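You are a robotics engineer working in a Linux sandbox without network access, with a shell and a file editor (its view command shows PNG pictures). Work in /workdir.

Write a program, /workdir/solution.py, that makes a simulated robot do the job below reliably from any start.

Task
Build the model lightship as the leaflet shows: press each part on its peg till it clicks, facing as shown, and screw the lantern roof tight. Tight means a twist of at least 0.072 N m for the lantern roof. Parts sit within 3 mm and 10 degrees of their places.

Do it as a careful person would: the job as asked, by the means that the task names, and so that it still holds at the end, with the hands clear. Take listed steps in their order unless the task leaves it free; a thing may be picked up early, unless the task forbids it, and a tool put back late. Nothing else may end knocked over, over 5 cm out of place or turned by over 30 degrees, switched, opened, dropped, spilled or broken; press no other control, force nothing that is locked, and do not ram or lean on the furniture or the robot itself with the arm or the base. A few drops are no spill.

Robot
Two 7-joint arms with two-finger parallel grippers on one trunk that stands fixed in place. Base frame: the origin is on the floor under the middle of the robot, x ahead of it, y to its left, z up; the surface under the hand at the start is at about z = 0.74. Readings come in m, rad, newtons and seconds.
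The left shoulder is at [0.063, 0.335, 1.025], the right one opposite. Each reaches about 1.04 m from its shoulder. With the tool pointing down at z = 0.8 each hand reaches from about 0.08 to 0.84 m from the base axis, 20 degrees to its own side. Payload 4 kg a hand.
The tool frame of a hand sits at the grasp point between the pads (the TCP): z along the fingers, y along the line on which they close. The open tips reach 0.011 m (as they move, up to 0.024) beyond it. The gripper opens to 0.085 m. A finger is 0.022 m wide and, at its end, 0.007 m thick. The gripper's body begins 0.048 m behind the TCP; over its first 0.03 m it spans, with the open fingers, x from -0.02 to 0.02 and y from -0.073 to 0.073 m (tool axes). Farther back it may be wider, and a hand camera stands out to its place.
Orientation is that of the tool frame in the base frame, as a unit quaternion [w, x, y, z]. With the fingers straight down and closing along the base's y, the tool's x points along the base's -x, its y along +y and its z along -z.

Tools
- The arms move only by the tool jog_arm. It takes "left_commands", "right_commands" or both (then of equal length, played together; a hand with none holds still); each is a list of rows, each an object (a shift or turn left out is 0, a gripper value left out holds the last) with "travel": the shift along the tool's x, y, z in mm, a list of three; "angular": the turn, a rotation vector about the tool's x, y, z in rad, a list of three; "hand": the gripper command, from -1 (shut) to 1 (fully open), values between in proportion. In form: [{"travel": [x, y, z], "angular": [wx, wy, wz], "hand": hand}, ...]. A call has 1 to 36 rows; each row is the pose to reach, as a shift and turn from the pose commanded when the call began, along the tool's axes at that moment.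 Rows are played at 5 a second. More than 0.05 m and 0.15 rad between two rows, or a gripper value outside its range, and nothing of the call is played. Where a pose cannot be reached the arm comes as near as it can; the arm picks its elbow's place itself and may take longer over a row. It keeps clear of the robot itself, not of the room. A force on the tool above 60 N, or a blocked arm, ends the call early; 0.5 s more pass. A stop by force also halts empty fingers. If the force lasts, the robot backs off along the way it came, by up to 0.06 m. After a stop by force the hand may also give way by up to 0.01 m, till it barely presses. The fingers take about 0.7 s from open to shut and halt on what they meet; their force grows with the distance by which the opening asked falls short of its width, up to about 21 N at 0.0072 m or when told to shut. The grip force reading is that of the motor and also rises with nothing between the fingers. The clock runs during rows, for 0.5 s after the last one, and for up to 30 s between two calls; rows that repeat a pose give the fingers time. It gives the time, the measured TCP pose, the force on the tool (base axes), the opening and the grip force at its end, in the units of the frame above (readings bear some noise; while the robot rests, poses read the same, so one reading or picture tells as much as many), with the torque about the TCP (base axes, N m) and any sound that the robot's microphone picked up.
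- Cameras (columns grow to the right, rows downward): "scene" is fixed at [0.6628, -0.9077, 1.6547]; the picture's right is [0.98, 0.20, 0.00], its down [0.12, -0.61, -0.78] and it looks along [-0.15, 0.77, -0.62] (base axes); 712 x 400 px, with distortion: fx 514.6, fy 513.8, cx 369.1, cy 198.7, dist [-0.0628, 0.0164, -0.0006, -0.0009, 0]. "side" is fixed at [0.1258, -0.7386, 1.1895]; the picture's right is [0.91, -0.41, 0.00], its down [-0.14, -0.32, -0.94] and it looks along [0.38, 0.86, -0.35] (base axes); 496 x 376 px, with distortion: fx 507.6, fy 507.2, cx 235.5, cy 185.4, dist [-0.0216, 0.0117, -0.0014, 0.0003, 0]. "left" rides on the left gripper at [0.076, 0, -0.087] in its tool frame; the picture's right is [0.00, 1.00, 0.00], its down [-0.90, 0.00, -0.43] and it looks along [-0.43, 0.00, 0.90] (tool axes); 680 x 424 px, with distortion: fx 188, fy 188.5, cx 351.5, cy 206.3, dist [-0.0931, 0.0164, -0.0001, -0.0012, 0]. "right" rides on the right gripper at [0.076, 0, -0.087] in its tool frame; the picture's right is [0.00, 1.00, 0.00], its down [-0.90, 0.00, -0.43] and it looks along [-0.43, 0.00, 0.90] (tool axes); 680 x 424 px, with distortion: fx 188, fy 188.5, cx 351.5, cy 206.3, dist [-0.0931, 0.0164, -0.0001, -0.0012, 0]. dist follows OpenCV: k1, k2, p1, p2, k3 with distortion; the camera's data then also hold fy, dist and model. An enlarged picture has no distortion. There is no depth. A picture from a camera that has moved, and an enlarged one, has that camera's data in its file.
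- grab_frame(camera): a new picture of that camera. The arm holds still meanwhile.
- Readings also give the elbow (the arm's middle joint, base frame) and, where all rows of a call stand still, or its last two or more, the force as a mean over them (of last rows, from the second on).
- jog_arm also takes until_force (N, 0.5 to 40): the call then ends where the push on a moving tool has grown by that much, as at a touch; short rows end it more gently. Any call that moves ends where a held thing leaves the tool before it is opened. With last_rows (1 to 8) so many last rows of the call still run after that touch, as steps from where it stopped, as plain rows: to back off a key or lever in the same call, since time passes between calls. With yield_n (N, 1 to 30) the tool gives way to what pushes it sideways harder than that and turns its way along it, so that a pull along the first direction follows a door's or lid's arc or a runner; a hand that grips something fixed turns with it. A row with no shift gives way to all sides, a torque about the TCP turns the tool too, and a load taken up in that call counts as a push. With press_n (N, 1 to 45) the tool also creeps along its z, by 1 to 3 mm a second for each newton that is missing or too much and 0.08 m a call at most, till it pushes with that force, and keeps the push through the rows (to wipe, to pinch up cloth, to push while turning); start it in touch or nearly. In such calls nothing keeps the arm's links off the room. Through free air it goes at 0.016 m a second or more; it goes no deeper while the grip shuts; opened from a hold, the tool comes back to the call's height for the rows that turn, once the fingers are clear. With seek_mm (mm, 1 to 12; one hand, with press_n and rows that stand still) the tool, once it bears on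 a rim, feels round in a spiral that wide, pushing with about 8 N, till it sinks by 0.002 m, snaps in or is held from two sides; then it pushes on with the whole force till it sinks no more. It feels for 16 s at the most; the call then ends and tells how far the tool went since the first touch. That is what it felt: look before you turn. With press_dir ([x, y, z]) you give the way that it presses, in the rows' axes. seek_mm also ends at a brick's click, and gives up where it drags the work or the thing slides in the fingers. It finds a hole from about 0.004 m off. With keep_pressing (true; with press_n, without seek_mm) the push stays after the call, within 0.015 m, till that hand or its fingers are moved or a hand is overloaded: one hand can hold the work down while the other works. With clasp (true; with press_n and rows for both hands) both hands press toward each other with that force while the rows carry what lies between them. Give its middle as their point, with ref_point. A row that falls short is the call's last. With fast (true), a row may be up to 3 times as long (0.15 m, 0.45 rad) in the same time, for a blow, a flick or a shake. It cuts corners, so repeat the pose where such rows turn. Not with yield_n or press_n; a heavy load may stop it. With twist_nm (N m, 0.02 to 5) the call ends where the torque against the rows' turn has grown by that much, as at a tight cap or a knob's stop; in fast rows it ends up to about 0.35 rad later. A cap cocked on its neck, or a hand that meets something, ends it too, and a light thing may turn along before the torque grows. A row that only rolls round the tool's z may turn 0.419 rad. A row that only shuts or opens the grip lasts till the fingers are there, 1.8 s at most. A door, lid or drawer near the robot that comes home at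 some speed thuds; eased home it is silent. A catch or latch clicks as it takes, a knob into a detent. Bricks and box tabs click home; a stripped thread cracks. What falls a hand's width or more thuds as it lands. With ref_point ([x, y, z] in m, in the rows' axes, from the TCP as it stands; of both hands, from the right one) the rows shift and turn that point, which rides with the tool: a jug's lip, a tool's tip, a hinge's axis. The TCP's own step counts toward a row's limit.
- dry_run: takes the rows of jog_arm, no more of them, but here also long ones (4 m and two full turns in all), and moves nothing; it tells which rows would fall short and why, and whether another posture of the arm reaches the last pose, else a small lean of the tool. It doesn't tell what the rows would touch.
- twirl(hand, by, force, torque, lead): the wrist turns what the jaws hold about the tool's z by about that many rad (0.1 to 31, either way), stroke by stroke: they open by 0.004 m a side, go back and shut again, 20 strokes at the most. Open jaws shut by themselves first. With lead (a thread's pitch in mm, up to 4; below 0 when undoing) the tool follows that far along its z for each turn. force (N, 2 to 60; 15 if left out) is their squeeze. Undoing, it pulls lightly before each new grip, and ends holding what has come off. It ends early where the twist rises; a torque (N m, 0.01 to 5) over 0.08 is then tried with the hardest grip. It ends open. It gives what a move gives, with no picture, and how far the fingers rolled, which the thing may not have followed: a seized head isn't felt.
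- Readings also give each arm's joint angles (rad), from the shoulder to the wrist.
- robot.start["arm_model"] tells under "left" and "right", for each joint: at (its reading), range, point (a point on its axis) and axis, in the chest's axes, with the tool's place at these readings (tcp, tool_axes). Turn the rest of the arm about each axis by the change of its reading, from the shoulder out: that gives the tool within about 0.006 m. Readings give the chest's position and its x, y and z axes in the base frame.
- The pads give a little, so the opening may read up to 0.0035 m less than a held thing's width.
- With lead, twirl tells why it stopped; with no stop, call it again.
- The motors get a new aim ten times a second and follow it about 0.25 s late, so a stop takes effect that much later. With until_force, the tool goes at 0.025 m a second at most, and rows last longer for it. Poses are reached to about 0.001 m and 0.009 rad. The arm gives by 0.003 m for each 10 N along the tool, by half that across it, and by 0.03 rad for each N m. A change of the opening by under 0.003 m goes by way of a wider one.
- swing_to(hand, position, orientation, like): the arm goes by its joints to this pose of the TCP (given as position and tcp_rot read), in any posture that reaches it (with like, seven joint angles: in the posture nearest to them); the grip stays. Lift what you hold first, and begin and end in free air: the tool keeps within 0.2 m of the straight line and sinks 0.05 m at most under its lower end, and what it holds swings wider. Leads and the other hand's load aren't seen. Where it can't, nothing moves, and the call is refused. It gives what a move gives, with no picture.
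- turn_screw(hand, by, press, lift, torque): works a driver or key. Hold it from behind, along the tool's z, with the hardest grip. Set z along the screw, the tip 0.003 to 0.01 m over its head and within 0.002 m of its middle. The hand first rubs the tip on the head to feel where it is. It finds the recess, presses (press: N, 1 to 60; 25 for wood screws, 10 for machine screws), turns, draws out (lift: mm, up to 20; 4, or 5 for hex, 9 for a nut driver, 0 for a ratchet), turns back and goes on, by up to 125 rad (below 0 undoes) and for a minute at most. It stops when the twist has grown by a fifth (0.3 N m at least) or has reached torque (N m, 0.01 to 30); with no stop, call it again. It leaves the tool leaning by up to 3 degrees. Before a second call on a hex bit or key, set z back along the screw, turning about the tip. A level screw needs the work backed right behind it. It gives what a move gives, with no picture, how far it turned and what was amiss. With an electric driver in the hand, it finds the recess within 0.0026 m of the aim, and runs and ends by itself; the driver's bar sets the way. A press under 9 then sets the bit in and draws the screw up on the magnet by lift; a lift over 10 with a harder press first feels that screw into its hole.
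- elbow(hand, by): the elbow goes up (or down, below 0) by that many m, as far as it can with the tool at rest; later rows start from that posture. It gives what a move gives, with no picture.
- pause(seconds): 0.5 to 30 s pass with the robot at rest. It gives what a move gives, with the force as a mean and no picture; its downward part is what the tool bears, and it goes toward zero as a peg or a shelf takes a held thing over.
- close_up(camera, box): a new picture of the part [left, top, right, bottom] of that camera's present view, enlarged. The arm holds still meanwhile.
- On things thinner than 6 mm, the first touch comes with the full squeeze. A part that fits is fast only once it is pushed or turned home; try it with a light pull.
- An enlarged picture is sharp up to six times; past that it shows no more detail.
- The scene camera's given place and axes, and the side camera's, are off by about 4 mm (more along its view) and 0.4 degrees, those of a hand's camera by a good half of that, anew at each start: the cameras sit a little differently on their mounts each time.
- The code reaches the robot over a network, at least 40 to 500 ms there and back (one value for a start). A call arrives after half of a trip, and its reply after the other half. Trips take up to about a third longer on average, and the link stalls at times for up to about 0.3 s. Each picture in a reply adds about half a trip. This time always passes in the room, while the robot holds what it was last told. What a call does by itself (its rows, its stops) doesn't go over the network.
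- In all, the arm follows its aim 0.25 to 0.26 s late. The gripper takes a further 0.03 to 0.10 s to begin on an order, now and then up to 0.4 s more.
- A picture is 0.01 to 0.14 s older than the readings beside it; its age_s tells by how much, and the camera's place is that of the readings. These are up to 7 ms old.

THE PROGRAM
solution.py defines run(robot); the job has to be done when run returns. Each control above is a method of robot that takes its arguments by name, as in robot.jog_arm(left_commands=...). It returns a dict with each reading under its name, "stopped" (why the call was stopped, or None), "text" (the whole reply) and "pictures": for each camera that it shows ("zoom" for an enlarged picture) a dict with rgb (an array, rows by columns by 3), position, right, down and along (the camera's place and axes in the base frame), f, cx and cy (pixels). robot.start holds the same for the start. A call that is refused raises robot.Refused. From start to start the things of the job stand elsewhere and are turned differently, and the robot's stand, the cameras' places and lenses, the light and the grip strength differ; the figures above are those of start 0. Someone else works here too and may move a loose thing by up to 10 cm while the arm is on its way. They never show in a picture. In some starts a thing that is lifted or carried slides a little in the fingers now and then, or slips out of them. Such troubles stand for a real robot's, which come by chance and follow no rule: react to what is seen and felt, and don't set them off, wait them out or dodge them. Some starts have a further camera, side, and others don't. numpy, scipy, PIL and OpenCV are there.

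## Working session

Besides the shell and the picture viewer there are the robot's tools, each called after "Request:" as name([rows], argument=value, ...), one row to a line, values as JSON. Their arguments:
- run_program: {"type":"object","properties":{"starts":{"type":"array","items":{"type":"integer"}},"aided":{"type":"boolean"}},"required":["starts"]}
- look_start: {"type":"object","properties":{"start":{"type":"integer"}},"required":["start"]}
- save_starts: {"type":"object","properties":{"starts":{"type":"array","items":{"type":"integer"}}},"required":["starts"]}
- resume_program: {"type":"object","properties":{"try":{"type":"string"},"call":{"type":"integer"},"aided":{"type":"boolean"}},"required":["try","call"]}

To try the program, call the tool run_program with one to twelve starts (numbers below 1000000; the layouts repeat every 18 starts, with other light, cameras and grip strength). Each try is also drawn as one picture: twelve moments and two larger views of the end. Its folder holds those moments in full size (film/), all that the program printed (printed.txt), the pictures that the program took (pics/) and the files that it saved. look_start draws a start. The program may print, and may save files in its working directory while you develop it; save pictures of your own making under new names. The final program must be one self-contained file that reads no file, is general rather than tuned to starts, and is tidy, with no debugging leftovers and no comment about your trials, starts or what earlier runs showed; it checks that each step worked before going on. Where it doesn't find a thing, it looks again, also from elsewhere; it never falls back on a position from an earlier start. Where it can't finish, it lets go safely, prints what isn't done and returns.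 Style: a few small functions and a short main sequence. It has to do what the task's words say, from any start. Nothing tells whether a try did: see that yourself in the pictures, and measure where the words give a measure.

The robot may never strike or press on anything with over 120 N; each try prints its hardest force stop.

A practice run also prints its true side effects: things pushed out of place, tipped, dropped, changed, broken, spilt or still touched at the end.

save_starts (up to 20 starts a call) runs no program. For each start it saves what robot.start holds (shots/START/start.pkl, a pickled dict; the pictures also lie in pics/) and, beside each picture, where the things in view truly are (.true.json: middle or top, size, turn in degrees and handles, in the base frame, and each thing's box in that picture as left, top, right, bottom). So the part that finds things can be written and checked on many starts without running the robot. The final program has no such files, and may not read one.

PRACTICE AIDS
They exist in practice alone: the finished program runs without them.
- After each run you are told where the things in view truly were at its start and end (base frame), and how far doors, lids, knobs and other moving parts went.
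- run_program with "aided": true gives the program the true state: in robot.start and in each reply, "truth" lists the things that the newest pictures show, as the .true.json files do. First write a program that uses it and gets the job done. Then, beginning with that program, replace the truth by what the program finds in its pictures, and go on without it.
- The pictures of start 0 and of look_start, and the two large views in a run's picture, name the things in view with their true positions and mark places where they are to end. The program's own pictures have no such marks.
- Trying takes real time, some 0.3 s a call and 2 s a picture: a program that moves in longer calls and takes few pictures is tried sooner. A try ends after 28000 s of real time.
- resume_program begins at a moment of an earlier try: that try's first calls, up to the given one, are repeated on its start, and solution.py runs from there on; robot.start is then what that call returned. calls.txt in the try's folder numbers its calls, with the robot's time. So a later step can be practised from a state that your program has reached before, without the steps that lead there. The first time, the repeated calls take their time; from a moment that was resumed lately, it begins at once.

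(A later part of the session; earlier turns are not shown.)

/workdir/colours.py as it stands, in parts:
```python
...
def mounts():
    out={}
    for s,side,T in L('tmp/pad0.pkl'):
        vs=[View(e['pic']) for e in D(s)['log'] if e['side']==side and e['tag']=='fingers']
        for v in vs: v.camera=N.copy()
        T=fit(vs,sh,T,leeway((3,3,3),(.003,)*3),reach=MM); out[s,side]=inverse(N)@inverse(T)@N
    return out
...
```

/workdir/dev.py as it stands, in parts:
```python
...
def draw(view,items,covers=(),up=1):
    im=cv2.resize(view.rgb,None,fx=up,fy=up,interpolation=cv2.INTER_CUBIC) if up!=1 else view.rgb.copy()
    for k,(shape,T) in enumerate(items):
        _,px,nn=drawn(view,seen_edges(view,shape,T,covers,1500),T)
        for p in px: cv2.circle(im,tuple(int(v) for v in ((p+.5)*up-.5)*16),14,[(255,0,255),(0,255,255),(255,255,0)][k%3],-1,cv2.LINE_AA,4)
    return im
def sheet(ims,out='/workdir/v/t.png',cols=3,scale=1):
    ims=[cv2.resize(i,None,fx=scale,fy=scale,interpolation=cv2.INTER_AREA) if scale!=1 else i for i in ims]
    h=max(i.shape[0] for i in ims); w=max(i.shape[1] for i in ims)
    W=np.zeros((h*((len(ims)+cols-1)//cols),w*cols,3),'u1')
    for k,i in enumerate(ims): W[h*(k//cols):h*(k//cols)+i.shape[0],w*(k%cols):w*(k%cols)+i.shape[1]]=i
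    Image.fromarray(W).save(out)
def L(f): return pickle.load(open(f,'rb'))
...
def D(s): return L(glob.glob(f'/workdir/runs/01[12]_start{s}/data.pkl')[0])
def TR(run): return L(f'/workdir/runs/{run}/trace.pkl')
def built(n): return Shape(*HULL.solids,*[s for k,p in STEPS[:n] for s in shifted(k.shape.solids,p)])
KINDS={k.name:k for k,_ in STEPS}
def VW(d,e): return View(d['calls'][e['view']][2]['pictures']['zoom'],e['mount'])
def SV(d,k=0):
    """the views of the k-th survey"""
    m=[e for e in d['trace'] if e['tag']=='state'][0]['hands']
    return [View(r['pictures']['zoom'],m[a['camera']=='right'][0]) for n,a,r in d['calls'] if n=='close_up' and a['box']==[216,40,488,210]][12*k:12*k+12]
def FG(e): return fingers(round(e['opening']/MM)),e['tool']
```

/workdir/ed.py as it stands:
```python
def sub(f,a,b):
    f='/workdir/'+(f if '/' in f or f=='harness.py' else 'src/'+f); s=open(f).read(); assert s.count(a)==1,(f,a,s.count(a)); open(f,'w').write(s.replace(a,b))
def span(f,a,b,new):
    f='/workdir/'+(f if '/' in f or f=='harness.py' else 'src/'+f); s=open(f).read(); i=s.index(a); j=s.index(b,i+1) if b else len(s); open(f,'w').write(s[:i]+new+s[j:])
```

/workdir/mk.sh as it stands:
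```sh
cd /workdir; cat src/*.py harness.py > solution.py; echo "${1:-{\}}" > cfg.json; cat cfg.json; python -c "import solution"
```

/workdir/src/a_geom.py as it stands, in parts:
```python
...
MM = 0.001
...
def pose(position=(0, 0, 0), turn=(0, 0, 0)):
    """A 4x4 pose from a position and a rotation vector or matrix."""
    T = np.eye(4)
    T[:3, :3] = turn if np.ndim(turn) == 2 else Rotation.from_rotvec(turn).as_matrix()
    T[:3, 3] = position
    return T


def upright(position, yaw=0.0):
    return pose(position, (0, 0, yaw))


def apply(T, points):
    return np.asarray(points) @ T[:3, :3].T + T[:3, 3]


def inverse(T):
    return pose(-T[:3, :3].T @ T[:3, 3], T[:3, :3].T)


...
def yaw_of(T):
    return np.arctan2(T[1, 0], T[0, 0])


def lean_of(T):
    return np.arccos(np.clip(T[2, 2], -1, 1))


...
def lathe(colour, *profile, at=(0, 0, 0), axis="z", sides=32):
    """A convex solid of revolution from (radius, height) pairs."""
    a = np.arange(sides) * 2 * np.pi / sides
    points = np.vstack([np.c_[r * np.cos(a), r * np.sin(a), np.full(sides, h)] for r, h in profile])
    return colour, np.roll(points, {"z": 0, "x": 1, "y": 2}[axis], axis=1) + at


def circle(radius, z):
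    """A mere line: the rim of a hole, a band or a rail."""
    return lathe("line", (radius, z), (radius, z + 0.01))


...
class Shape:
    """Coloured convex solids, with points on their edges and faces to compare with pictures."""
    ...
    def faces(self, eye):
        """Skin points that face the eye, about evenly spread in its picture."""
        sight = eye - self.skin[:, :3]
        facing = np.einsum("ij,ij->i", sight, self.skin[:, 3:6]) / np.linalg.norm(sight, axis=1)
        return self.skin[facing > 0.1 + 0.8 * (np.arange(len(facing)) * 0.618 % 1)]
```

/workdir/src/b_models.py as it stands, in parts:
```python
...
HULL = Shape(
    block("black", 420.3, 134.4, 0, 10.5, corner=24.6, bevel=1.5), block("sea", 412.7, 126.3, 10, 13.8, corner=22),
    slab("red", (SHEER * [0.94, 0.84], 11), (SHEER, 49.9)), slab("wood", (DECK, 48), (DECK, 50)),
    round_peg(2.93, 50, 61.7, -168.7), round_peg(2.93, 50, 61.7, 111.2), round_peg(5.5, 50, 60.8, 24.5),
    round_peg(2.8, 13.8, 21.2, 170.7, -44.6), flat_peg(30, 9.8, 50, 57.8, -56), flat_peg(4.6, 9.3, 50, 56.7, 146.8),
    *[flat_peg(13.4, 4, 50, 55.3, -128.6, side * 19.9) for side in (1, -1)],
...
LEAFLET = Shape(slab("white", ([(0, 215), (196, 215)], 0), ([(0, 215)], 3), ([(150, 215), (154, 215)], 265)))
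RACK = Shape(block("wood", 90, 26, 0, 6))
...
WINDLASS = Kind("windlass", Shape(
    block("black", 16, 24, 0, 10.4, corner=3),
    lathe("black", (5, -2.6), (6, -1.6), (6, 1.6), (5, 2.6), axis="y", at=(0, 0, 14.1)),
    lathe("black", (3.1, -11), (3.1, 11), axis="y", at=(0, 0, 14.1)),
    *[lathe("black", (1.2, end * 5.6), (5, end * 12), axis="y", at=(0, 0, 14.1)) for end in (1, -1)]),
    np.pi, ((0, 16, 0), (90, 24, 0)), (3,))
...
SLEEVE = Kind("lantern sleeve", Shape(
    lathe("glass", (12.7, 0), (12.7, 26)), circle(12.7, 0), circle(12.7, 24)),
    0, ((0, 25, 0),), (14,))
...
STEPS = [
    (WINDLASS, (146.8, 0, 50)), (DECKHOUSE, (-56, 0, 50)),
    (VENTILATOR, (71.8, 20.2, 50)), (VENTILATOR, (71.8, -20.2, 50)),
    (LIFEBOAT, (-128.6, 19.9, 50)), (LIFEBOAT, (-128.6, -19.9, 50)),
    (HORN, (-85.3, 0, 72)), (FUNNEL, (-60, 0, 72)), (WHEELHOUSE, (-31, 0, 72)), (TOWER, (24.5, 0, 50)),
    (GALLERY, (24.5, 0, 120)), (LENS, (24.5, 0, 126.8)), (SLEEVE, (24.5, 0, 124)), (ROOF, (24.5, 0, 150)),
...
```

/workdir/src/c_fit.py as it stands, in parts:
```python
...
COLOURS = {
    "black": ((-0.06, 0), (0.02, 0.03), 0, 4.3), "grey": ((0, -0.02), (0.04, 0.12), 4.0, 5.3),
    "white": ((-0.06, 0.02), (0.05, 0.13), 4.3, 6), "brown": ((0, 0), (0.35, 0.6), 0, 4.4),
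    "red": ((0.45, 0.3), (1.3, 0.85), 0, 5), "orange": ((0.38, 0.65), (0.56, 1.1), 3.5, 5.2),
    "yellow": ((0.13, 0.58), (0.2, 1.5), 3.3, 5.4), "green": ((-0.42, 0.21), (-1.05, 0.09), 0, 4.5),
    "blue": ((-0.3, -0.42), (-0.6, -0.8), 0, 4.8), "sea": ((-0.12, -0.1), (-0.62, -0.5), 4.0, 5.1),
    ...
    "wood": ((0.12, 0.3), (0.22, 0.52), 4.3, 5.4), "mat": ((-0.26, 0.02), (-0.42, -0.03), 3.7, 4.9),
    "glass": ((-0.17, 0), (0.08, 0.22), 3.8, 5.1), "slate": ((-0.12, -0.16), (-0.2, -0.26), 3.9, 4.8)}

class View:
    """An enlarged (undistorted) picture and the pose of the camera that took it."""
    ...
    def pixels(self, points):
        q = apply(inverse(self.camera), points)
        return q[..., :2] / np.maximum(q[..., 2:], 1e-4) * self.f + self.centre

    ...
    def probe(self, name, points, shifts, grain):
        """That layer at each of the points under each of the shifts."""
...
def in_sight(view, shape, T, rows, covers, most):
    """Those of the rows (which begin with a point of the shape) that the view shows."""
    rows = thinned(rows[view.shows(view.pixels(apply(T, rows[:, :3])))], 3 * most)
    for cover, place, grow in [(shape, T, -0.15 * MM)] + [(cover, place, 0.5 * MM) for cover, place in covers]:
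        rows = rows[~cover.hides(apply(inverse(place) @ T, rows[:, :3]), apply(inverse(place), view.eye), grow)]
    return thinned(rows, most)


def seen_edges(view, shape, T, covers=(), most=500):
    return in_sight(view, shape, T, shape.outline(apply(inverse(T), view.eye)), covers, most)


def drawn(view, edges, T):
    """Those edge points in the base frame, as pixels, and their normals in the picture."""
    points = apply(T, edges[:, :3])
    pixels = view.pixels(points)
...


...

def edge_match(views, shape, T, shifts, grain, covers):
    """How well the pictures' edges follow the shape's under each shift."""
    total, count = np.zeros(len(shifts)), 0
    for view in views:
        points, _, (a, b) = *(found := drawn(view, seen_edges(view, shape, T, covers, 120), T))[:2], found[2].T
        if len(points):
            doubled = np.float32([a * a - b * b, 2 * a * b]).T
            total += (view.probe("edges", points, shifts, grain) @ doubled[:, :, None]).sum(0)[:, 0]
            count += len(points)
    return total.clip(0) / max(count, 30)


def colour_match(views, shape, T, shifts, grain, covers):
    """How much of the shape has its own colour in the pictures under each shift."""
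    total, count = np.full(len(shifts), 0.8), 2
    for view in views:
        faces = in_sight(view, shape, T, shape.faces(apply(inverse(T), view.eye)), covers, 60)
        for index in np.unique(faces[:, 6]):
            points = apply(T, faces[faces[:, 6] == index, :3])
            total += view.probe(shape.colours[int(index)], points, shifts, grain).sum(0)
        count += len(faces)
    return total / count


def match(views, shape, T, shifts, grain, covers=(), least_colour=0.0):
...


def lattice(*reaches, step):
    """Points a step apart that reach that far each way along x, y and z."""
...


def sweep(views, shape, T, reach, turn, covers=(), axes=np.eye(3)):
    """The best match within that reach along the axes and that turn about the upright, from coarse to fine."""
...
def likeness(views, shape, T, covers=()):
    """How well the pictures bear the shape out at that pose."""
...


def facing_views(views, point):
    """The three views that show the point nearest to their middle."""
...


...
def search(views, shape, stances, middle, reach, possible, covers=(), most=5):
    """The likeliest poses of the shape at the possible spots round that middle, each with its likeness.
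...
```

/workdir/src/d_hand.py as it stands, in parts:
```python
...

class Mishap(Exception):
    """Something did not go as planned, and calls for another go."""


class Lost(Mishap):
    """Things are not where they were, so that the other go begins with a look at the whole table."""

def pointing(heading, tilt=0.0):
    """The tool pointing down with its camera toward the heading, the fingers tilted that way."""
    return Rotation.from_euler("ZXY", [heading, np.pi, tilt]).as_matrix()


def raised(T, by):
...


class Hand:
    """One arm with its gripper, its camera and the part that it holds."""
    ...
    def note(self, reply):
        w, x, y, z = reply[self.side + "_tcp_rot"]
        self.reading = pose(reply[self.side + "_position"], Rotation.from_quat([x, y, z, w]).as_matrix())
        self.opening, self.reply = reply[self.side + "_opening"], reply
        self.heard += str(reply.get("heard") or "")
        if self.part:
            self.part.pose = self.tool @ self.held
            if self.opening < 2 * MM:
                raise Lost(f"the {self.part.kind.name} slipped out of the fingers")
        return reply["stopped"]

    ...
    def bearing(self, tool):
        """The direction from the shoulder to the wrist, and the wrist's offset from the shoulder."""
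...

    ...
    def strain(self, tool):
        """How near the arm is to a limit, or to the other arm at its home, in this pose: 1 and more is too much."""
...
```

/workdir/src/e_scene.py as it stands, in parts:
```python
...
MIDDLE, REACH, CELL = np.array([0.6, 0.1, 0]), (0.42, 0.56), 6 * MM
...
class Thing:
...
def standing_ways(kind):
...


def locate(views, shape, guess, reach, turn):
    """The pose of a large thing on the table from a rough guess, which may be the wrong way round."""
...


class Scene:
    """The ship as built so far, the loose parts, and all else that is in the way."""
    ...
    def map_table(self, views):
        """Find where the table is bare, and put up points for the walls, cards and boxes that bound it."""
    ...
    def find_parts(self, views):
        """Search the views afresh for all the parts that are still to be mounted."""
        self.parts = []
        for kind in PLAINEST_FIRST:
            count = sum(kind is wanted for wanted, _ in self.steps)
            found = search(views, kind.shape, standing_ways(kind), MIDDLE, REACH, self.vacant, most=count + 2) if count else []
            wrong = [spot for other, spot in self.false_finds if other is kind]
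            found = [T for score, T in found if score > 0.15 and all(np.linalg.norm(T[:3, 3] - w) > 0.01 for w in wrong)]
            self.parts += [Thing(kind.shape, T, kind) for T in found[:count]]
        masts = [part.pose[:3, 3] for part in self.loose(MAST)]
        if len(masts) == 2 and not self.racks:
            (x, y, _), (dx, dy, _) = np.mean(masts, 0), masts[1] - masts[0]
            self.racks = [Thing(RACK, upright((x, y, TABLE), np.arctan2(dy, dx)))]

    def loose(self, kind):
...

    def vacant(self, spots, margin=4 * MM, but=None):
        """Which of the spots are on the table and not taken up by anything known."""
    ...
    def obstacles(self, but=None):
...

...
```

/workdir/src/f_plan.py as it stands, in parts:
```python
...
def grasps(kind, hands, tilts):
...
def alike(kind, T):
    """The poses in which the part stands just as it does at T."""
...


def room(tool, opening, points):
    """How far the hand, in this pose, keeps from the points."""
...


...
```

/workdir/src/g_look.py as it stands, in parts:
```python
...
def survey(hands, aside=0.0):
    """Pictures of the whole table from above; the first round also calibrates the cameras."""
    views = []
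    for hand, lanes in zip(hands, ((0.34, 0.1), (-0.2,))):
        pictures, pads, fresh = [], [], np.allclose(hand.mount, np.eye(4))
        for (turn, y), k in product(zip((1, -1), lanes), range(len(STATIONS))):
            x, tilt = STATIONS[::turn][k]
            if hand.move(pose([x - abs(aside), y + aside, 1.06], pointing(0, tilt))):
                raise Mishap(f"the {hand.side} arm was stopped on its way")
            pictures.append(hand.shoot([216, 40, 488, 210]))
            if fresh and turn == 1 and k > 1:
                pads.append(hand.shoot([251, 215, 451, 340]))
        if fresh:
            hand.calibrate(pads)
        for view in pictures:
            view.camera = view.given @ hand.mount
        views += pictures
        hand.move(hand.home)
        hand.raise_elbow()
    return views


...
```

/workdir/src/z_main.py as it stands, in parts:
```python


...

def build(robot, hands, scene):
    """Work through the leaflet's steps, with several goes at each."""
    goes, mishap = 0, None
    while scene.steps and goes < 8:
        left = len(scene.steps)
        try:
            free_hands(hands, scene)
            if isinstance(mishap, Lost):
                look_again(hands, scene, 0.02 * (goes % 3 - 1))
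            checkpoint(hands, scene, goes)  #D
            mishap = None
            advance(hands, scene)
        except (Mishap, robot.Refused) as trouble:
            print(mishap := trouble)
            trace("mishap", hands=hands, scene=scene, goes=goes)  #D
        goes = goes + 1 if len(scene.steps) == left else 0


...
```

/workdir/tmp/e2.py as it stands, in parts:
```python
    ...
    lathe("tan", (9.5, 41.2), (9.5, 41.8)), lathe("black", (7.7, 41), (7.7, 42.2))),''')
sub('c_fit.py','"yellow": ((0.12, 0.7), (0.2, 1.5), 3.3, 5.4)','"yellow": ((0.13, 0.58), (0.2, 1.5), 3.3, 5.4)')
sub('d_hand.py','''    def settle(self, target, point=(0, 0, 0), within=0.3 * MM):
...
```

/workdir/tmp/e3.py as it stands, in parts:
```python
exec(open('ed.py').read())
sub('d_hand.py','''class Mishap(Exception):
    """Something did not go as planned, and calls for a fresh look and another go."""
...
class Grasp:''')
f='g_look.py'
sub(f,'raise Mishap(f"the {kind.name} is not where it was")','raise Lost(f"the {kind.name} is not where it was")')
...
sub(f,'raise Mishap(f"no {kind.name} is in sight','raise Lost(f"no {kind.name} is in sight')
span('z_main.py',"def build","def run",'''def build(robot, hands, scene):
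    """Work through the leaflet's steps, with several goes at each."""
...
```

View /workdir/v/t.png

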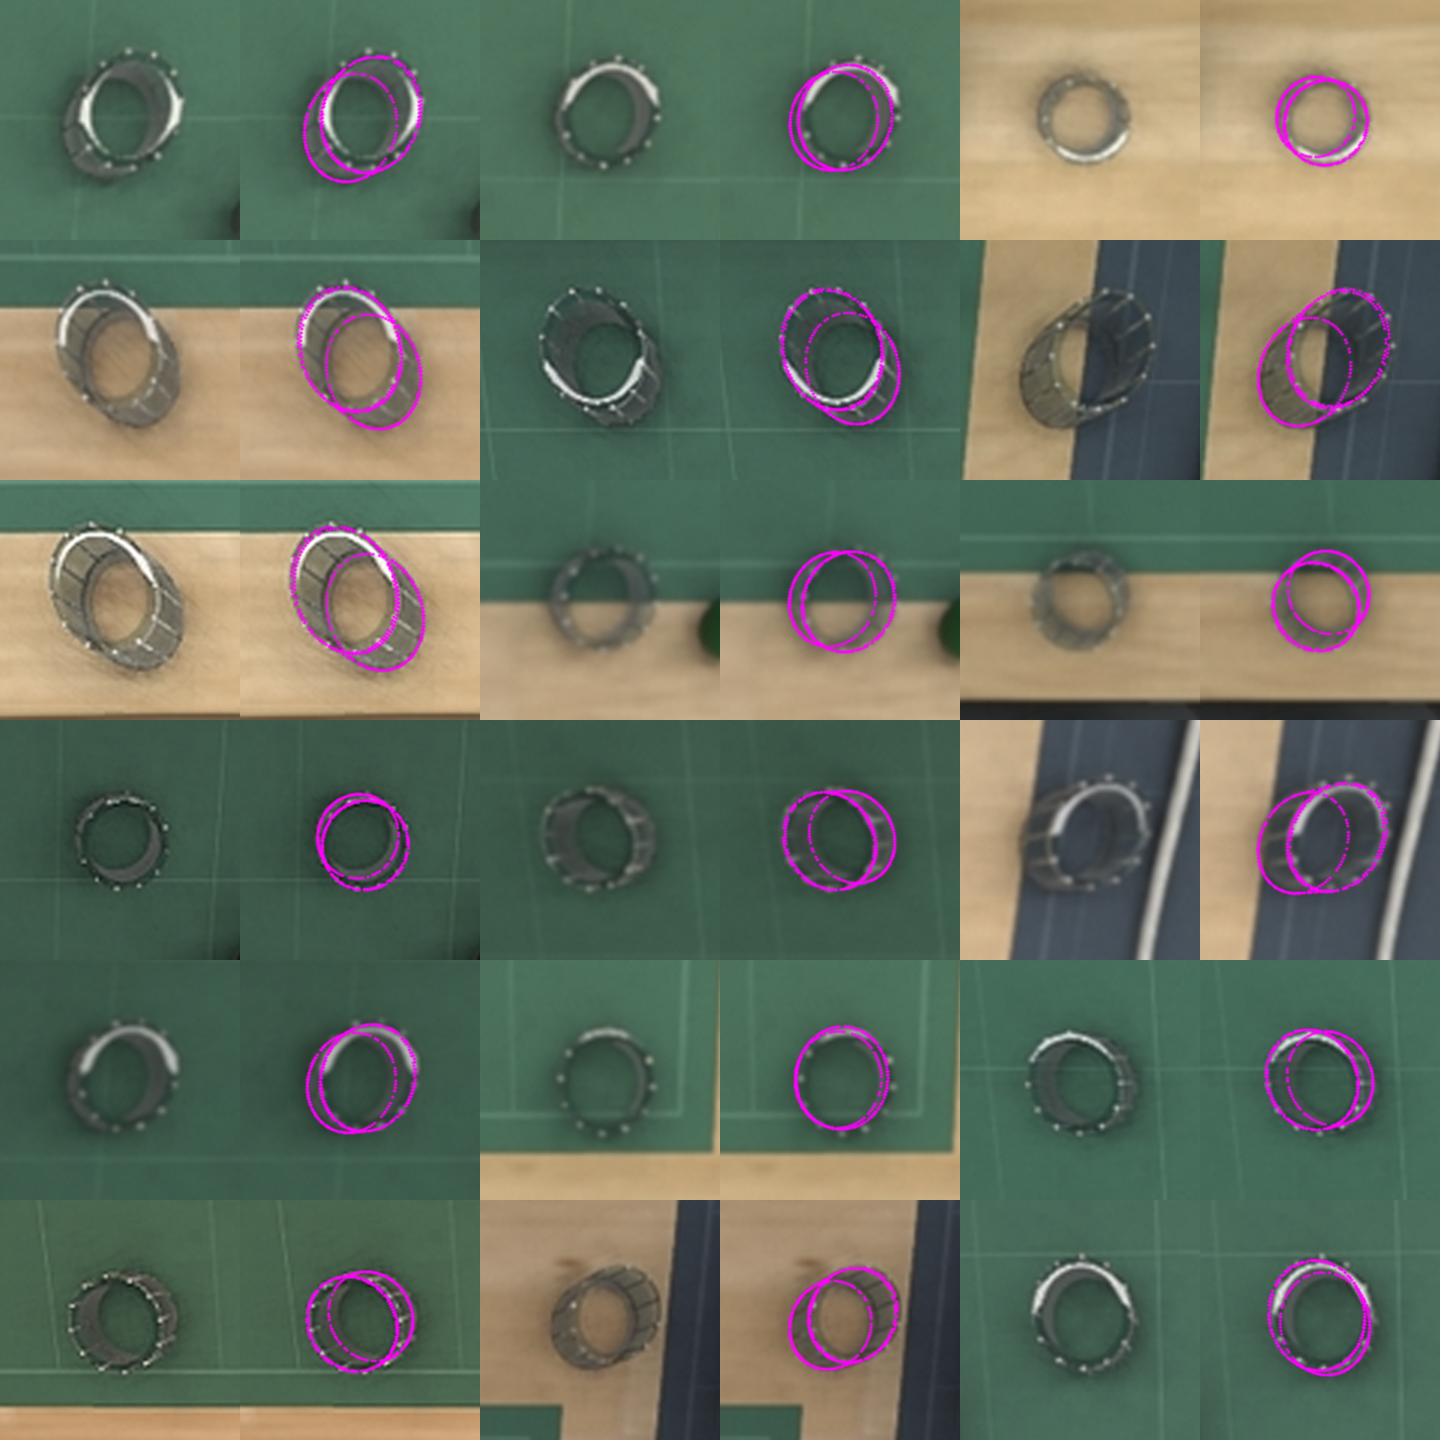

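```bash
cd /workdir && export OMP_NUM_THREADS=1 OPENBLAS_NUM_THREADS=1 && cat > tmp/a7.py <<'E'
exec(open('dev.py').read())
M=L('tmp/mounts.pkl'); P=L('tmp/poses.pkl')
COLOURS['glass']=((-0.14, -0.05), (0.08, 0.22), 3.8, 5.1)
g=lathe("glass", (12.7, 0), (12.7, 26))
V=[SLEEVE.shape,Shape(g,circle(12.7,0),circle(12.7,24),circle(10.4,0),circle(10.4,24)),Shape(g,circle(10.4,0),circle(10.4,24)),Shape(lathe("glass", (12.7, 0), (12.7, 24)),circle(10.4,0),circle(10.4,24))]
for s in map(int,sys.argv[1:]):
    vs=[View(e['pic'],M[s,e['side']]) for e in D(s)['log'] if e['tag']=='survey']
    sc=Scene.__new__(Scene); sc.ship=Thing(HULL,P[s][0][1]); sc.leaflet=Thing(LEAFLET,locate(vs,LEAFLET,upright(sc.ship.pose[:3,3]+[.12,0,0]),(.08,.12),.4)); sc.map_table(vs)
    sc.parts=[Thing(k.shape,T,k) for n,T in P[s] for k in KINDS.values() if n.endswith(k.name) and k is not SLEEVE]
    T=[T for n,T in P[s] if 'sleeve' in n][0]; o=f'{s}'
    for sh in V:
        f=search(vs,sh,standing_ways(SLEEVE),MIDDLE,REACH,sc.vacant,most=4)
        d=[np.linalg.norm((t-T)[:2,3]) for _,t in f]
        o+=' | %.2f %.2f'%(max([x for (x,_),e in zip(f,d) if e<.005],default=0),max([x for (x,_),e in zip(f,d) if e>.005],default=0))
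    print(o,flush=True)
E
cat tmp/s1.txt; python tmp/a7.py 11 7 13 16 2 4 > tmp/o1.txt & python tmp/a7.py 0 1 5 9 10 17; wait; cat tmp/o1.txt
```

```text
1 masts 0.064 buoy [array([ 0.277, -0.13 ])] 128s
2 masts 0.064 buoy [array([ 0.308, -0.051])] 125s
4 masts 0.064 buoy [array([0.316, 0.147])] 132s
5 masts 0.064 buoy [array([ 0.477, -0.108])] 107s
6 masts 0.064 buoy [array([0.463, 0.073])] 112s
0 | 0.31 0.09 | 0.28 0.08 | 0.29 0.10 | 0.28 0.10
1 | 0.32 0.19 | 0.33 0.18 | 0.32 0.16 | 0.31 0.16
5 | 0.28 0.20 | 0.25 0.17 | 0.22 0.16 | 0.21 0.15
9 | 0.33 0.18 | 0.33 0.15 | 0.31 0.14 | 0.31 0.14
10 | 0.34 0.13 | 0.30 0.10 | 0.28 0.10 | 0.28 0.12
17 | 0.28 0.12 | 0.26 0.12 | 0.27 0.12 | 0.24 0.11
11 | 0.14 0.17 | 0.12 0.16 | 0.13 0.15 | 0.12 0.16
7 | 0.21 0.19 | 0.18 0.17 | 0.16 0.17 | 0.16 0.11
13 | 0.00 0.08 | 0.00 0.09 | 0.00 0.08 | 0.00 0.08
16 | 0.26 0.22 | 0.22 0.19 | 0.23 0.18 | 0.21 0.17
2 | 0.27 0.17 | 0.26 0.16 | 0.26 0.17 | 0.25 0.15
4 | 0.25 0.13 | 0.25 0.14 | 0.24 0.14 | 0.23 0.13
```

```bash
cd /workdir && export OMP_NUM_THREADS=1 OPENBLAS_NUM_THREADS=1 && cat > tmp/a8.py <<'E'
exec(open('dev.py').read())
M=L('tmp/mounts.pkl'); P=L('tmp/poses.pkl'); ims=[]
COLOURS['glass']=((-0.14, -0.05), (0.08, 0.22), 3.8, 5.1)
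def crop(v,shape,T,r=50,up=2):
    c=v.pixels(apply(T,shape.middle)).round().astype(int); im=draw(v,[(shape,T)],up=up)
    return cv2.getRectSubPix(im,(2*r*up,2*r*up),tuple(map(float,c*up)))
for s in (11,13,7,16,5):
    vs=[View(e['pic'],M[s,e['side']]) for e in D(s)['log'] if e['tag']=='survey']
    sc=Scene.__new__(Scene); sc.ship=Thing(HULL,P[s][0][1]); sc.leaflet=Thing(LEAFLET,locate(vs,LEAFLET,upright(sc.ship.pose[:3,3]+[.12,0,0]),(.08,.12),.4)); sc.map_table(vs)
    sc.parts=[Thing(k.shape,T,k) for n,T in P[s] for k in KINDS.values() if n.endswith(k.name) and k is not SLEEVE]
    T=[T for n,T in P[s] if 'sleeve' in n][0]; sh=SLEEVE.shape
    f=search(vs,sh,standing_ways(SLEEVE),MIDDLE,REACH,sc.vacant,most=8); z=np.zeros((1,3))
    print(s,T[:2,3],sc.vacant(T[None,:3,3]),match(facing_views(vs,T[:3,3])[:2],sh,T,lattice(.002,.002,step=.002),.0014).round(2))
    for x,t in (f*8)[:8]:
        fv=facing_views(vs,t[:3,3]); im=crop(fv[0],sh,t)
        cv2.putText(im,'%.2f c%.2f e%.2f n%d'%(x,colour_match(fv,sh,t,z,.0006,())[0],edge_match(fv,sh,t,z,.0006,())[0],len(fv)),(2,14),0,.5,(255,255,0)); ims.append(im)
sheet(ims,cols=8)
E
python tmp/a8.py; cat tmp/s1.txt
```

```text
11 [ 0.379 -0.321] [ True] [0.36 0.35 0.32 0.36 0.33 0.36 0.34 0.32 0.31]
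13 [ 0.364 -0.196] [ True] [0.3  0.32 0.29 0.29 0.31 0.29 0.25 0.27 0.24]
7 [0.347 0.027] [ True] [0.22 0.2  0.13 0.32 0.32 0.24 0.39 0.39 0.31]
16 [ 0.709 -0.287] [ True] [0.47 0.49 0.37 0.54 0.58 0.43 0.48 0.49 0.38]
5 [ 0.592 -0.306] [ True] [0.31 0.38 0.4  0.33 0.46 0.5  0.28 0.41 0.47]
1 masts 0.064 buoy [array([ 0.277, -0.13 ])] 128s
2 masts 0.064 buoy [array([ 0.308, -0.051])] 125s
4 masts 0.064 buoy [array([0.316, 0.147])] 132s
5 masts 0.064 buoy [array([ 0.477, -0.108])] 107s
6 masts 0.064 buoy [array([0.463, 0.073])] 112s
7 masts 0.064 buoy [array([ 0.339, -0.011])] 207s
```

View /workdir/v/t.png

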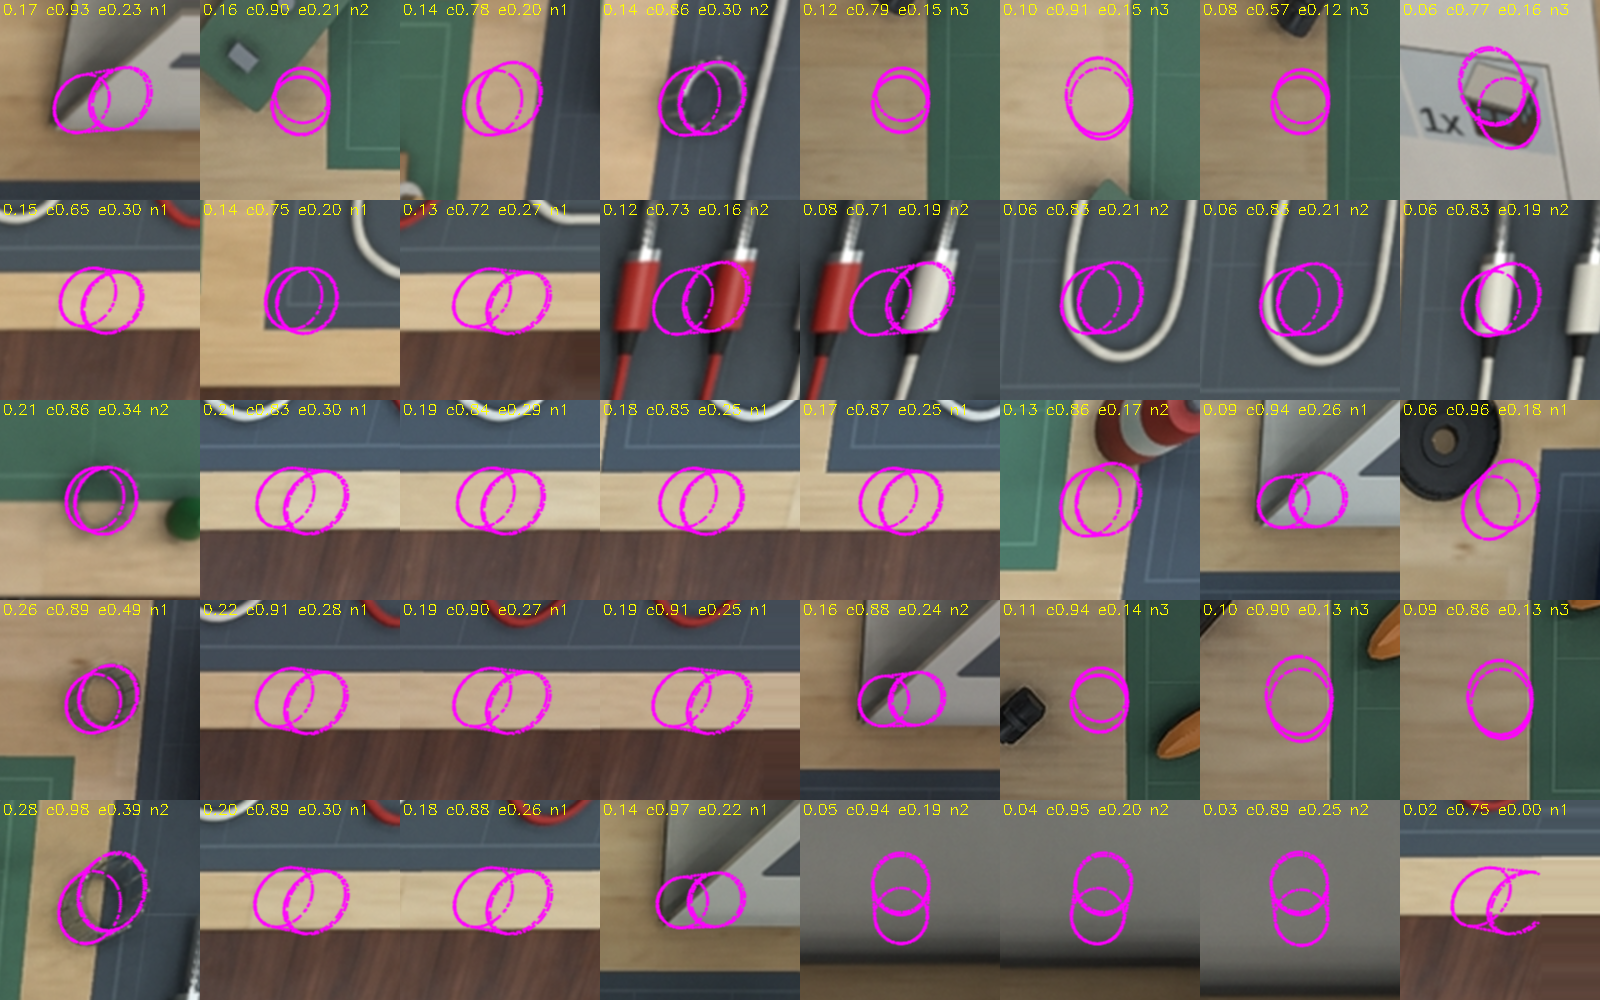

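```bash
cd /workdir && export OMP_NUM_THREADS=1 OPENBLAS_NUM_THREADS=1 && pkill -f tsearch; cat > tmp/e4.py <<'E'
exec(open('ed.py').read())
span('c_fit.py',"def edge_match","def colour_match",'''def edge_match(views, shape, T, shifts, grain, covers):
    """How well the pictures' edges follow the shape's under each shift; edges that all run one way count less."""
    total, count = np.zeros(len(shifts)), 0
    for view in views:
        points, _, normals = drawn(view, seen_edges(view, shape, T, covers, 120), T)
        if len(points):
            a, b = np.float32(normals).T
            doubled, seen = np.c_[a * a - b * b, 2 * a * b], view.probe("edges", points, shifts, grain)
            agreement = (seen @ doubled[:, :, None]).sum(0)
            total += agreement[:, 0] - 0.6 * np.linalg.norm(seen.sum(0) - agreement * doubled.mean(0), axis=1)
            count += len(points)
    return total.clip(0) / max(count, 30)


''')
sub('c_fit.py','"glass": ((-0.17, 0), (0.08, 0.22), 3.8, 5.1)','"glass": ((-0.14, -0.05), (0.08, 0.22), 3.8, 5.1)')
E
python tmp/e4.py; sed -i 's/^V=\[SLEEVE.shape,\(Shape(g,circle(12.7,0),circle(12.7,24),circle(10.4,0),circle(10.4,24))\).*/V=[SLEEVE.shape,\1]/' tmp/a7.py; python tmp/a7.py 11 7 13 16 2 4 3 6 8 > tmp/o1.txt & python tmp/a7.py 0 1 5 9 10 17 12 14 15; wait; cat tmp/o1.txt
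```

```text
0 | 0.29 0.11 | 0.27 0.09
1 | 0.31 0.12 | 0.30 0.12
5 | 0.26 0.10 | 0.22 0.04
9 | 0.31 0.12 | 0.31 0.08
10 | 0.31 0.08 | 0.27 0.08
17 | 0.26 0.09 | 0.24 0.08
12 | 0.32 0.08 | 0.29 0.07
14 | 0.22 0.09 | 0.20 0.10
15 | 0.24 0.07 | 0.21 0.07
11 | 0.11 0.11 | 0.11 0.12
7 | 0.19 0.08 | 0.15 0.08
13 | 0.00 0.13 | 0.00 0.13
16 | 0.24 0.10 | 0.21 0.07
2 | 0.26 0.12 | 0.25 0.11
4 | 0.23 0.10 | 0.23 0.10
3 | 0.35 0.12 | 0.31 0.11
6 | 0.39 0.13 | 0.34 0.12
8 | 0.30 0.12 | 0.26 0.11
```

```bash
cd /workdir && export OMP_NUM_THREADS=1 OPENBLAS_NUM_THREADS=1 && cat > tmp/a9.py <<'E'
exec(open('dev.py').read())
M=L('tmp/mounts.pkl'); P=L('tmp/poses.pkl')
pol=polish
for s in map(int,sys.argv[1:]):
    vs=[View(e['pic'],M[s,e['side']]) for e in D(s)['log'] if e['tag']=='survey']
    sc=Scene.__new__(Scene); sc.ship=Thing(HULL,P[s][0][1]); sc.leaflet=Thing(LEAFLET,locate(vs,LEAFLET,upright(sc.ship.pose[:3,3]+[.12,0,0]),(.08,.12),.4)); sc.map_table(vs)
    sc.parts=[Thing(k.shape,T,k) for n,T in P[s] for k in KINDS.values() if n.endswith(k.name) and k is not SLEEVE]
    TT=[T for n,T in P[s] if 'sleeve' in n][0]; log=[]
    def polish(views,shape,T,*a):
        r=pol(views,shape,T,*a); log.append('%s%.2f>%.2f'%('*'*int(np.linalg.norm((T-TT)[:2,3])<.008),match(facing_views(views,T[:3,3])[:2],shape,T,np.zeros((1,3)),.0014)[0],r[0])); return r
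    t0=time.time(); search(vs,SLEEVE.shape,standing_ways(SLEEVE),MIDDLE,REACH,sc.vacant,most=14); print(s,*log,'%.0fs'%(time.time()-t0))
E
python tmp/a9.py 13 11 7 14 > tmp/o1.txt & python tmp/a9.py 4 16 15 5; wait; cat tmp/o1.txt
```

```text
4 *0.41>0.23 0.21>0.10 0.23>0.10 0.09>0.05 0.16>0.06 0.16>0.09 0.15>0.09 0.12>0.08 0.14>0.07 0.09>0.05 0.15>0.09 0.13>0.07 0.14>0.07 0.14>0.11 5s
16 *0.56>0.24 0.22>0.10 0.18>0.06 0.18>0.08 0.13>0.07 0.17>0.07 0.17>0.04 0.15>0.04 0.16>0.05 0.12>0.08 0.17>0.13 0.15>0.06 0.14>0.05 0.03>0.02 4s
15 *0.30>0.24 0.13>0.07 0.14>0.02 0.11>0.06 0.11>0.07 0.01>0.04 0.10>0.02 0.04>0.04 0.09>0.02 0.09>0.03 0.09>0.03 0.09>0.02 0.09>0.03 0.09>0.03 4s
5 *0.45>0.26 0.27>0.02 0.24>0.04 0.21>0.10 0.07>0.12 0.20>0.04 0.17>0.02 0.20>0.02 0.16>0.09 0.17>0.08 0.11>0.07 0.15>0.01 0.12>0.07 0.14>0.03 4s
13 0.24>0.13 0.18>0.04 0.14>0.08 0.14>0.10 0.18>0.03 0.15>0.09 0.08>0.04 0.13>0.04 0.09>0.05 0.13>0.06 0.13>0.04 0.13>0.02 0.12>0.01 0.13>0.06 4s
11 *0.31>0.11 0.22>0.08 0.23>0.11 0.17>0.11 0.15>0.05 0.18>0.09 0.18>0.04 0.09>0.08 0.16>0.08 0.12>0.09 0.15>0.09 0.19>0.03 0.15>0.07 0.14>0.02 4s
7 *0.33>0.19 0.22>0.06 0.18>0.08 0.18>0.08 0.15>0.03 0.16>0.01 0.16>0.08 0.17>0.07 0.18>0.07 0.17>0.03 0.12>0.05 0.16>0.09 0.07>0.05 0.15>0.08 4s
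14 *0.26>0.22 0.08>0.09 0.18>0.08 0.16>0.08 0.16>0.07 0.06>0.02 0.15>0.07 0.15>0.09 0.15>0.06 0.16>0.06 0.14>0.08 0.15>0.05 0.15>0.06 0.13>0.08 4s
```

```bash
cd /workdir && export OMP_NUM_THREADS=1 OPENBLAS_NUM_THREADS=1 && cat > tmp/b1.py <<'E'
exec(open('dev.py').read())
M=L('tmp/mounts.pkl'); P=L('tmp/poses.pkl'); s=13
vs=[View(e['pic'],M[s,e['side']]) for e in D(s)['log'] if e['tag']=='survey']
TT=[T for n,T in P[s] if 'sleeve' in n][0]; sh=SLEEVE.shape; step=.002
C=MIDDLE + lattice(*np.add(REACH, 16 * step), step=33 * step); c=C[np.linalg.norm((C-TT[:3,3])[:,:2],axis=1).argmin()]
st=standing_ways(SLEEVE)[0]; print(c,TT[:3,3])
for v in facing_views(vs,c+apply(st,sh.middle)):
    T=pose(c)@st; d=(TT-T)[None,:3,3]
    print(vs.index(v),v.pixels(T[:3,3]),v.pixels(TT[:3,3]),len(in_sight(v,sh,T,sh.faces(apply(inverse(T),v.eye)),(),60)),colour_match([v],sh,T,d,.0014,()),edge_match([v],sh,T,d,.0014,()),colour_match([v],sh,TT,0*d,.0014,()),edge_match([v],sh,TT,0*d,.0014,()))
E
python tmp/b1.py
```

```text
[ 0.336 -0.164  0.   ] [ 0.364 -0.196  0.74 ]
8 [317.974 239.905] [353.541 205.44 ] 0 [0.4] [0.106] [0.4] [0.13]
7 [628.856 236.819] [675.141 201.887] 60 [0.235] [0.159] [0.323] [0.499]
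```

```bash
cd /workdir && export OMP_NUM_THREADS=1 OPENBLAS_NUM_THREADS=1 && python - <<'E'
exec(open('ed.py').read())
sub('g_look.py',"((0.34, 0.1), (-0.2,))","((0.37, 0.15), (-0.29, -0.07))")
sub('z_main.py',"0.02 * (goes % 3 - 1)","0.035 * (-1) ** goes")
sub('e_scene.py',"if score > 0.15 and","if score > 0.1 and")
sub('./dev.py',"[12*k:12*k+12]","[16*k:16*k+16]")
E
cat > tmp/b2.py <<'E'
exec(open('dev.py').read())
for run in sys.argv[1:]:
    d=TR(run); last=None
    for e in d['trace']:
        t=e['tag']
        if t=='plan': print(); print(e['done'],STEPS[e['done']][0].name[:8],end=' ')
        if t not in('pre','load','ship','after'): continue
        v=VW(d,e); cov=[FG(e)]
        if t=='pre': k=KINDS[e['kind']]; print('pre',*['%.2f>%.2f'%(s,polish([v],k.shape,T,.002,.05*bool(k.period),cov)[0]) for s,T in e['found']],end=' ')
        if t=='load': last=(k.shape,e['T']); print('load %.2f'%likeness([v],k.shape,e['T'],cov),end=' ')
        if t=='ship':
            sh=built(e['done']); cov.append(last); w=[]
            for dx,dy,a in((.02,0,0),(-.05,0,0),(0,.02,0),(.04,.04,0),(0,0,.3)):
                T=sweep([v],sh,e['ship']@upright((dx,dy,0),a),(.006,.006),0,cov); w.append(likeness([v],sh,T,cov))
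            print('ship %.2f'%likeness([v],sh,e['ship'],cov),np.round(w,2),end=' ')
        if t=='after': print('after %.2f'%likeness([v],k.shape,e['ship']@pose(np.multiply(STEPS[e['done']][1],MM)),cov+[(built(e['done']),e['ship'])]),end='')
E
python tmp/b2.py 015_start26 > tmp/o1.txt & python tmp/b2.py 015_start18; wait; cat tmp/o1.txt
```

```text
0 windlass pre 0.51>0.47 0.01>0.03 load 0.42 load 0.59 ship 0.43 [0.07 0.05 0.14 0.1  0.04] after 0.42
1 deckhous pre 0.34>0.33 0.16>0.12 load 0.35 load 0.28 ship 0.56 [0.42 0.35 0.06 0.11 0.07] after 0.56
2 ventilat pre 0.69>0.66 0.01>0.02 load 0.58 load 0.39 ship 0.52 [0.18 0.06 0.05 0.08 0.1 ] after 0.33
3 ventilat pre 0.52>0.46 0.21>0.18 load 0.32 load 0.26 ship 0.55 [0.3  0.12 0.18 0.12 0.1 ] after 0.37
4 lifeboat pre 0.98>0.98 0.22>0.22 load 0.87 load 0.71 ship 0.67 [0.27 0.14 0.1  0.01 0.05] after 0.75
5 lifeboat pre 0.99>0.98 0.21>0.21 load 0.67 load 0.70 ship 0.65 [0.23 0.13 0.07 0.01 0.03] after 0.75
6 fog horn pre 0.73>0.72 0.24>0.25 
6 fog horn pre 0.68>0.67 0.20>0.19 load 0.53 load 0.49 ship 0.58 [0.23 0.06 0.11 0.02 0.08] after 0.34
7 funnel pre 0.51>0.65 0.06>0.03 load 0.53 load 0.56 ship 0.66 [0.55 0.26 0.14 0.04 0.04] after 0.63
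8 wheelhou pre 0.79>0.77 load 0.69 load 0.65 ship 0.55 [0.42 0.42 0.05 0.03 0.07] after 0.79
9 light to pre 0.64>0.63 0.21>0.20 load 0.55 load 0.50 ship 0.56 [0.15 0.12 0.04 0.02 0.11] after 0.50
10 railed g pre 0.53>0.47 load 0.49 load 0.49 ship 0.48 [0.14 0.11 0.04 0.02 0.07] after 0.46
11 beacon l pre 0.62>0.59 0.25>0.59 load 0.34 load 0.52 ship 0.49 [0.11 0.03 0.04 0.01 0.1 ] after 0.81
12 lantern  pre 0.50>0.48 load 0.47 load 0.43 ship 0.51 [0.09 0.07 0.05 0.01 0.1 ] after 0.57
13 lantern  pre 0.80>0.79 load 0.61 load 0.49 ship 0.45 [0.06 0.05 0.04 0.01 0.05] after 0.77
14 buoy pre 0.37>0.54 load 0.51 load 0.39 ship 0.52 [0.1  0.14 0.08 0.02 0.02] after 0.33
15 mast pre 0.55>0.53 0.09>0.07 load 0.51 load 0.49 ship 0.56 [0.14 0.02 0.09 0.01 0.03] after 0.58
16 mast pre 0.54>0.51 0.22>0.51 load 0.53 load 0.49 ship 0.47 [0.04 0.05 0.06 0.01 0.07] after 0.58
0 windlass pre 0.40>0.37 0.02>0.02 load 0.43 load 0.49 ship 0.50 [0.06 0.04 0.12 0.11 0.05] after 0.41
1 deckhous pre 0.46>0.45 0.11>0.06 load 0.37 load 0.37 ship 0.62 [0.37 0.28 0.1  0.04 0.04] after 0.69
2 ventilat pre 0.67>0.63 0.02>0.01 load 0.49 load 0.42 ship 0.52 [0.2  0.08 0.04 0.07 0.1 ] after 0.47
3 ventilat pre 0.64>0.62 0.02>0.02 load 0.46 load 0.43 ship 0.51 [0.18 0.07 0.09 0.06 0.09] after 0.59
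4 lifeboat pre 0.88>0.87 0.15>0.13 load 0.55 load 0.61 ship 0.64 [0.21 0.13 0.09 0.02 0.03] after 0.74
5 lifeboat pre 0.96>0.95 0.21>0.19 load 0.77 load 0.75 ship 0.64 [0.19 0.08 0.06 0.01 0.02] after 0.76
6 fog horn pre 0.58>0.56 0.24>0.20 
```

```bash
cd /workdir && python - <<'E'
exec(open('ed.py').read())
span('d_hand.py','class Mishap','def pointing','''class Mishap(Exception):
    """Something did not go as planned, and calls for a fresh look and another go."""


''')
sub('z_main.py',"if isinstance(mishap, Lost):","if upset:")
sub('z_main.py',"goes, mishap = 0, None","goes, upset = 0, False")
sub('z_main.py',"            mishap = None\n","            upset = False\n")
sub('z_main.py','''as trouble:
            print(mishap := trouble)
''','''as mishap:
            print(mishap)
            upset = True
''')
E
sed -i 's/raise Lost(/raise Mishap(/' src/*.py; grep -n Lost src/*; bash mk.sh '{"halt":2}' && python fake.py 6 | grep -v "^   [a-z]" | cut -c1-170
```

```text
{"halt":2}
== 0 windlass call 40 t 50.6 real 10
no windlass is in sight and in reach
== 0 windlass call 78 t 87.4 real 96
no windlass is in sight and in reach
== 0 windlass call 116 t 124.6 real 174
no windlass is in sight and in reach
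halted
calls 116 t 124.6 real 174
```

```bash
cd /workdir && cat >> dev.py <<'E'
def unpack(d):
    s=Scene.__new__(Scene); s.ship=Thing(built(d['done']),d['ship']); s.leaflet=Thing(LEAFLET,d['leaflet']); s.steps=list(STEPS[d['done']:]); s.false_finds=[]
    s.parts=[Thing(KINDS[n].shape,T,KINDS[n]) for n,T in d['parts']]; s.racks=[Thing(RACK,T) for T in d['racks']]; s.blocked,s.clutter,s.wall=d['blocked'],d['clutter'],d['wall']
    return s
def HANDS(n=0):
    class R: start=L(f'/workdir/shots/{n}/start.pkl')
    return [Hand(R,'left'),Hand(R,'right')]
def trace(*a,**k): pass
E
cat > tmp/b3.py <<'E'
exec(open('dev.py').read())
M=L('tmp/mounts.pkl'); s=6
vs=[View(e['pic'],M[s,e['side']]) for e in D(s)['log'] if e['tag']=='survey']
sc=unpack(L('tmp/found6.pkl')); H=HANDS(6); p=sc.loose(WINDLASS)[0]; print(p.pose[:3,3],np.degrees(yaw_of(p.pose)),sc.leaflet.pose[:3,3],np.degrees(yaw_of(sc.leaflet.pose)))
pts=sc.obstacles(p)
for g in grasps(WINDLASS,H[:1],np.radians(range(-56,57,8))):
    if g.opening-g.width>.01: continue
    for T in alike(WINDLASS,p.pose)[:1]:
        tool=T@g.tool; st=max(g.hand.strain(raised(tool,z)) for z in(0,.06))
        if st<1.15: print(round(g.width*1e3),'tilt %.0f head %.0f strain %.2f room %.1f'%(np.degrees(np.pi-lean_of(tool)),np.degrees(yaw_of(tool)),st,room(tool,g.opening,pts[pts[:,2]>.741])*1e3),np.linalg.norm(g.hand.bearing(tool)[1]).round(3))
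sheet([draw(v,[(p.shape,p.pose),(LEAFLET,sc.leaflet.pose)]) for v in vs[1:4]+vs[4:7]])
E
python tmp/b3.py
```

```text
[0.905 0.32  0.74 ] 8.097474070540294 [0.824 0.078 0.74 ] -9.773155104092226
24 tilt 40 head -172 strain 0.96 room -9.1 0.644
24 tilt 32 head -172 strain 1.03 room -11.9 0.679
24 tilt 24 head -172 strain 1.06 room -14.7 0.719
24 tilt 24 head 8 strain 0.99 room -14.7 0.719
24 tilt 32 head 8 strain 0.81 room -11.9 0.679
24 tilt 40 head 8 strain 0.82 room -9.1 0.644
```

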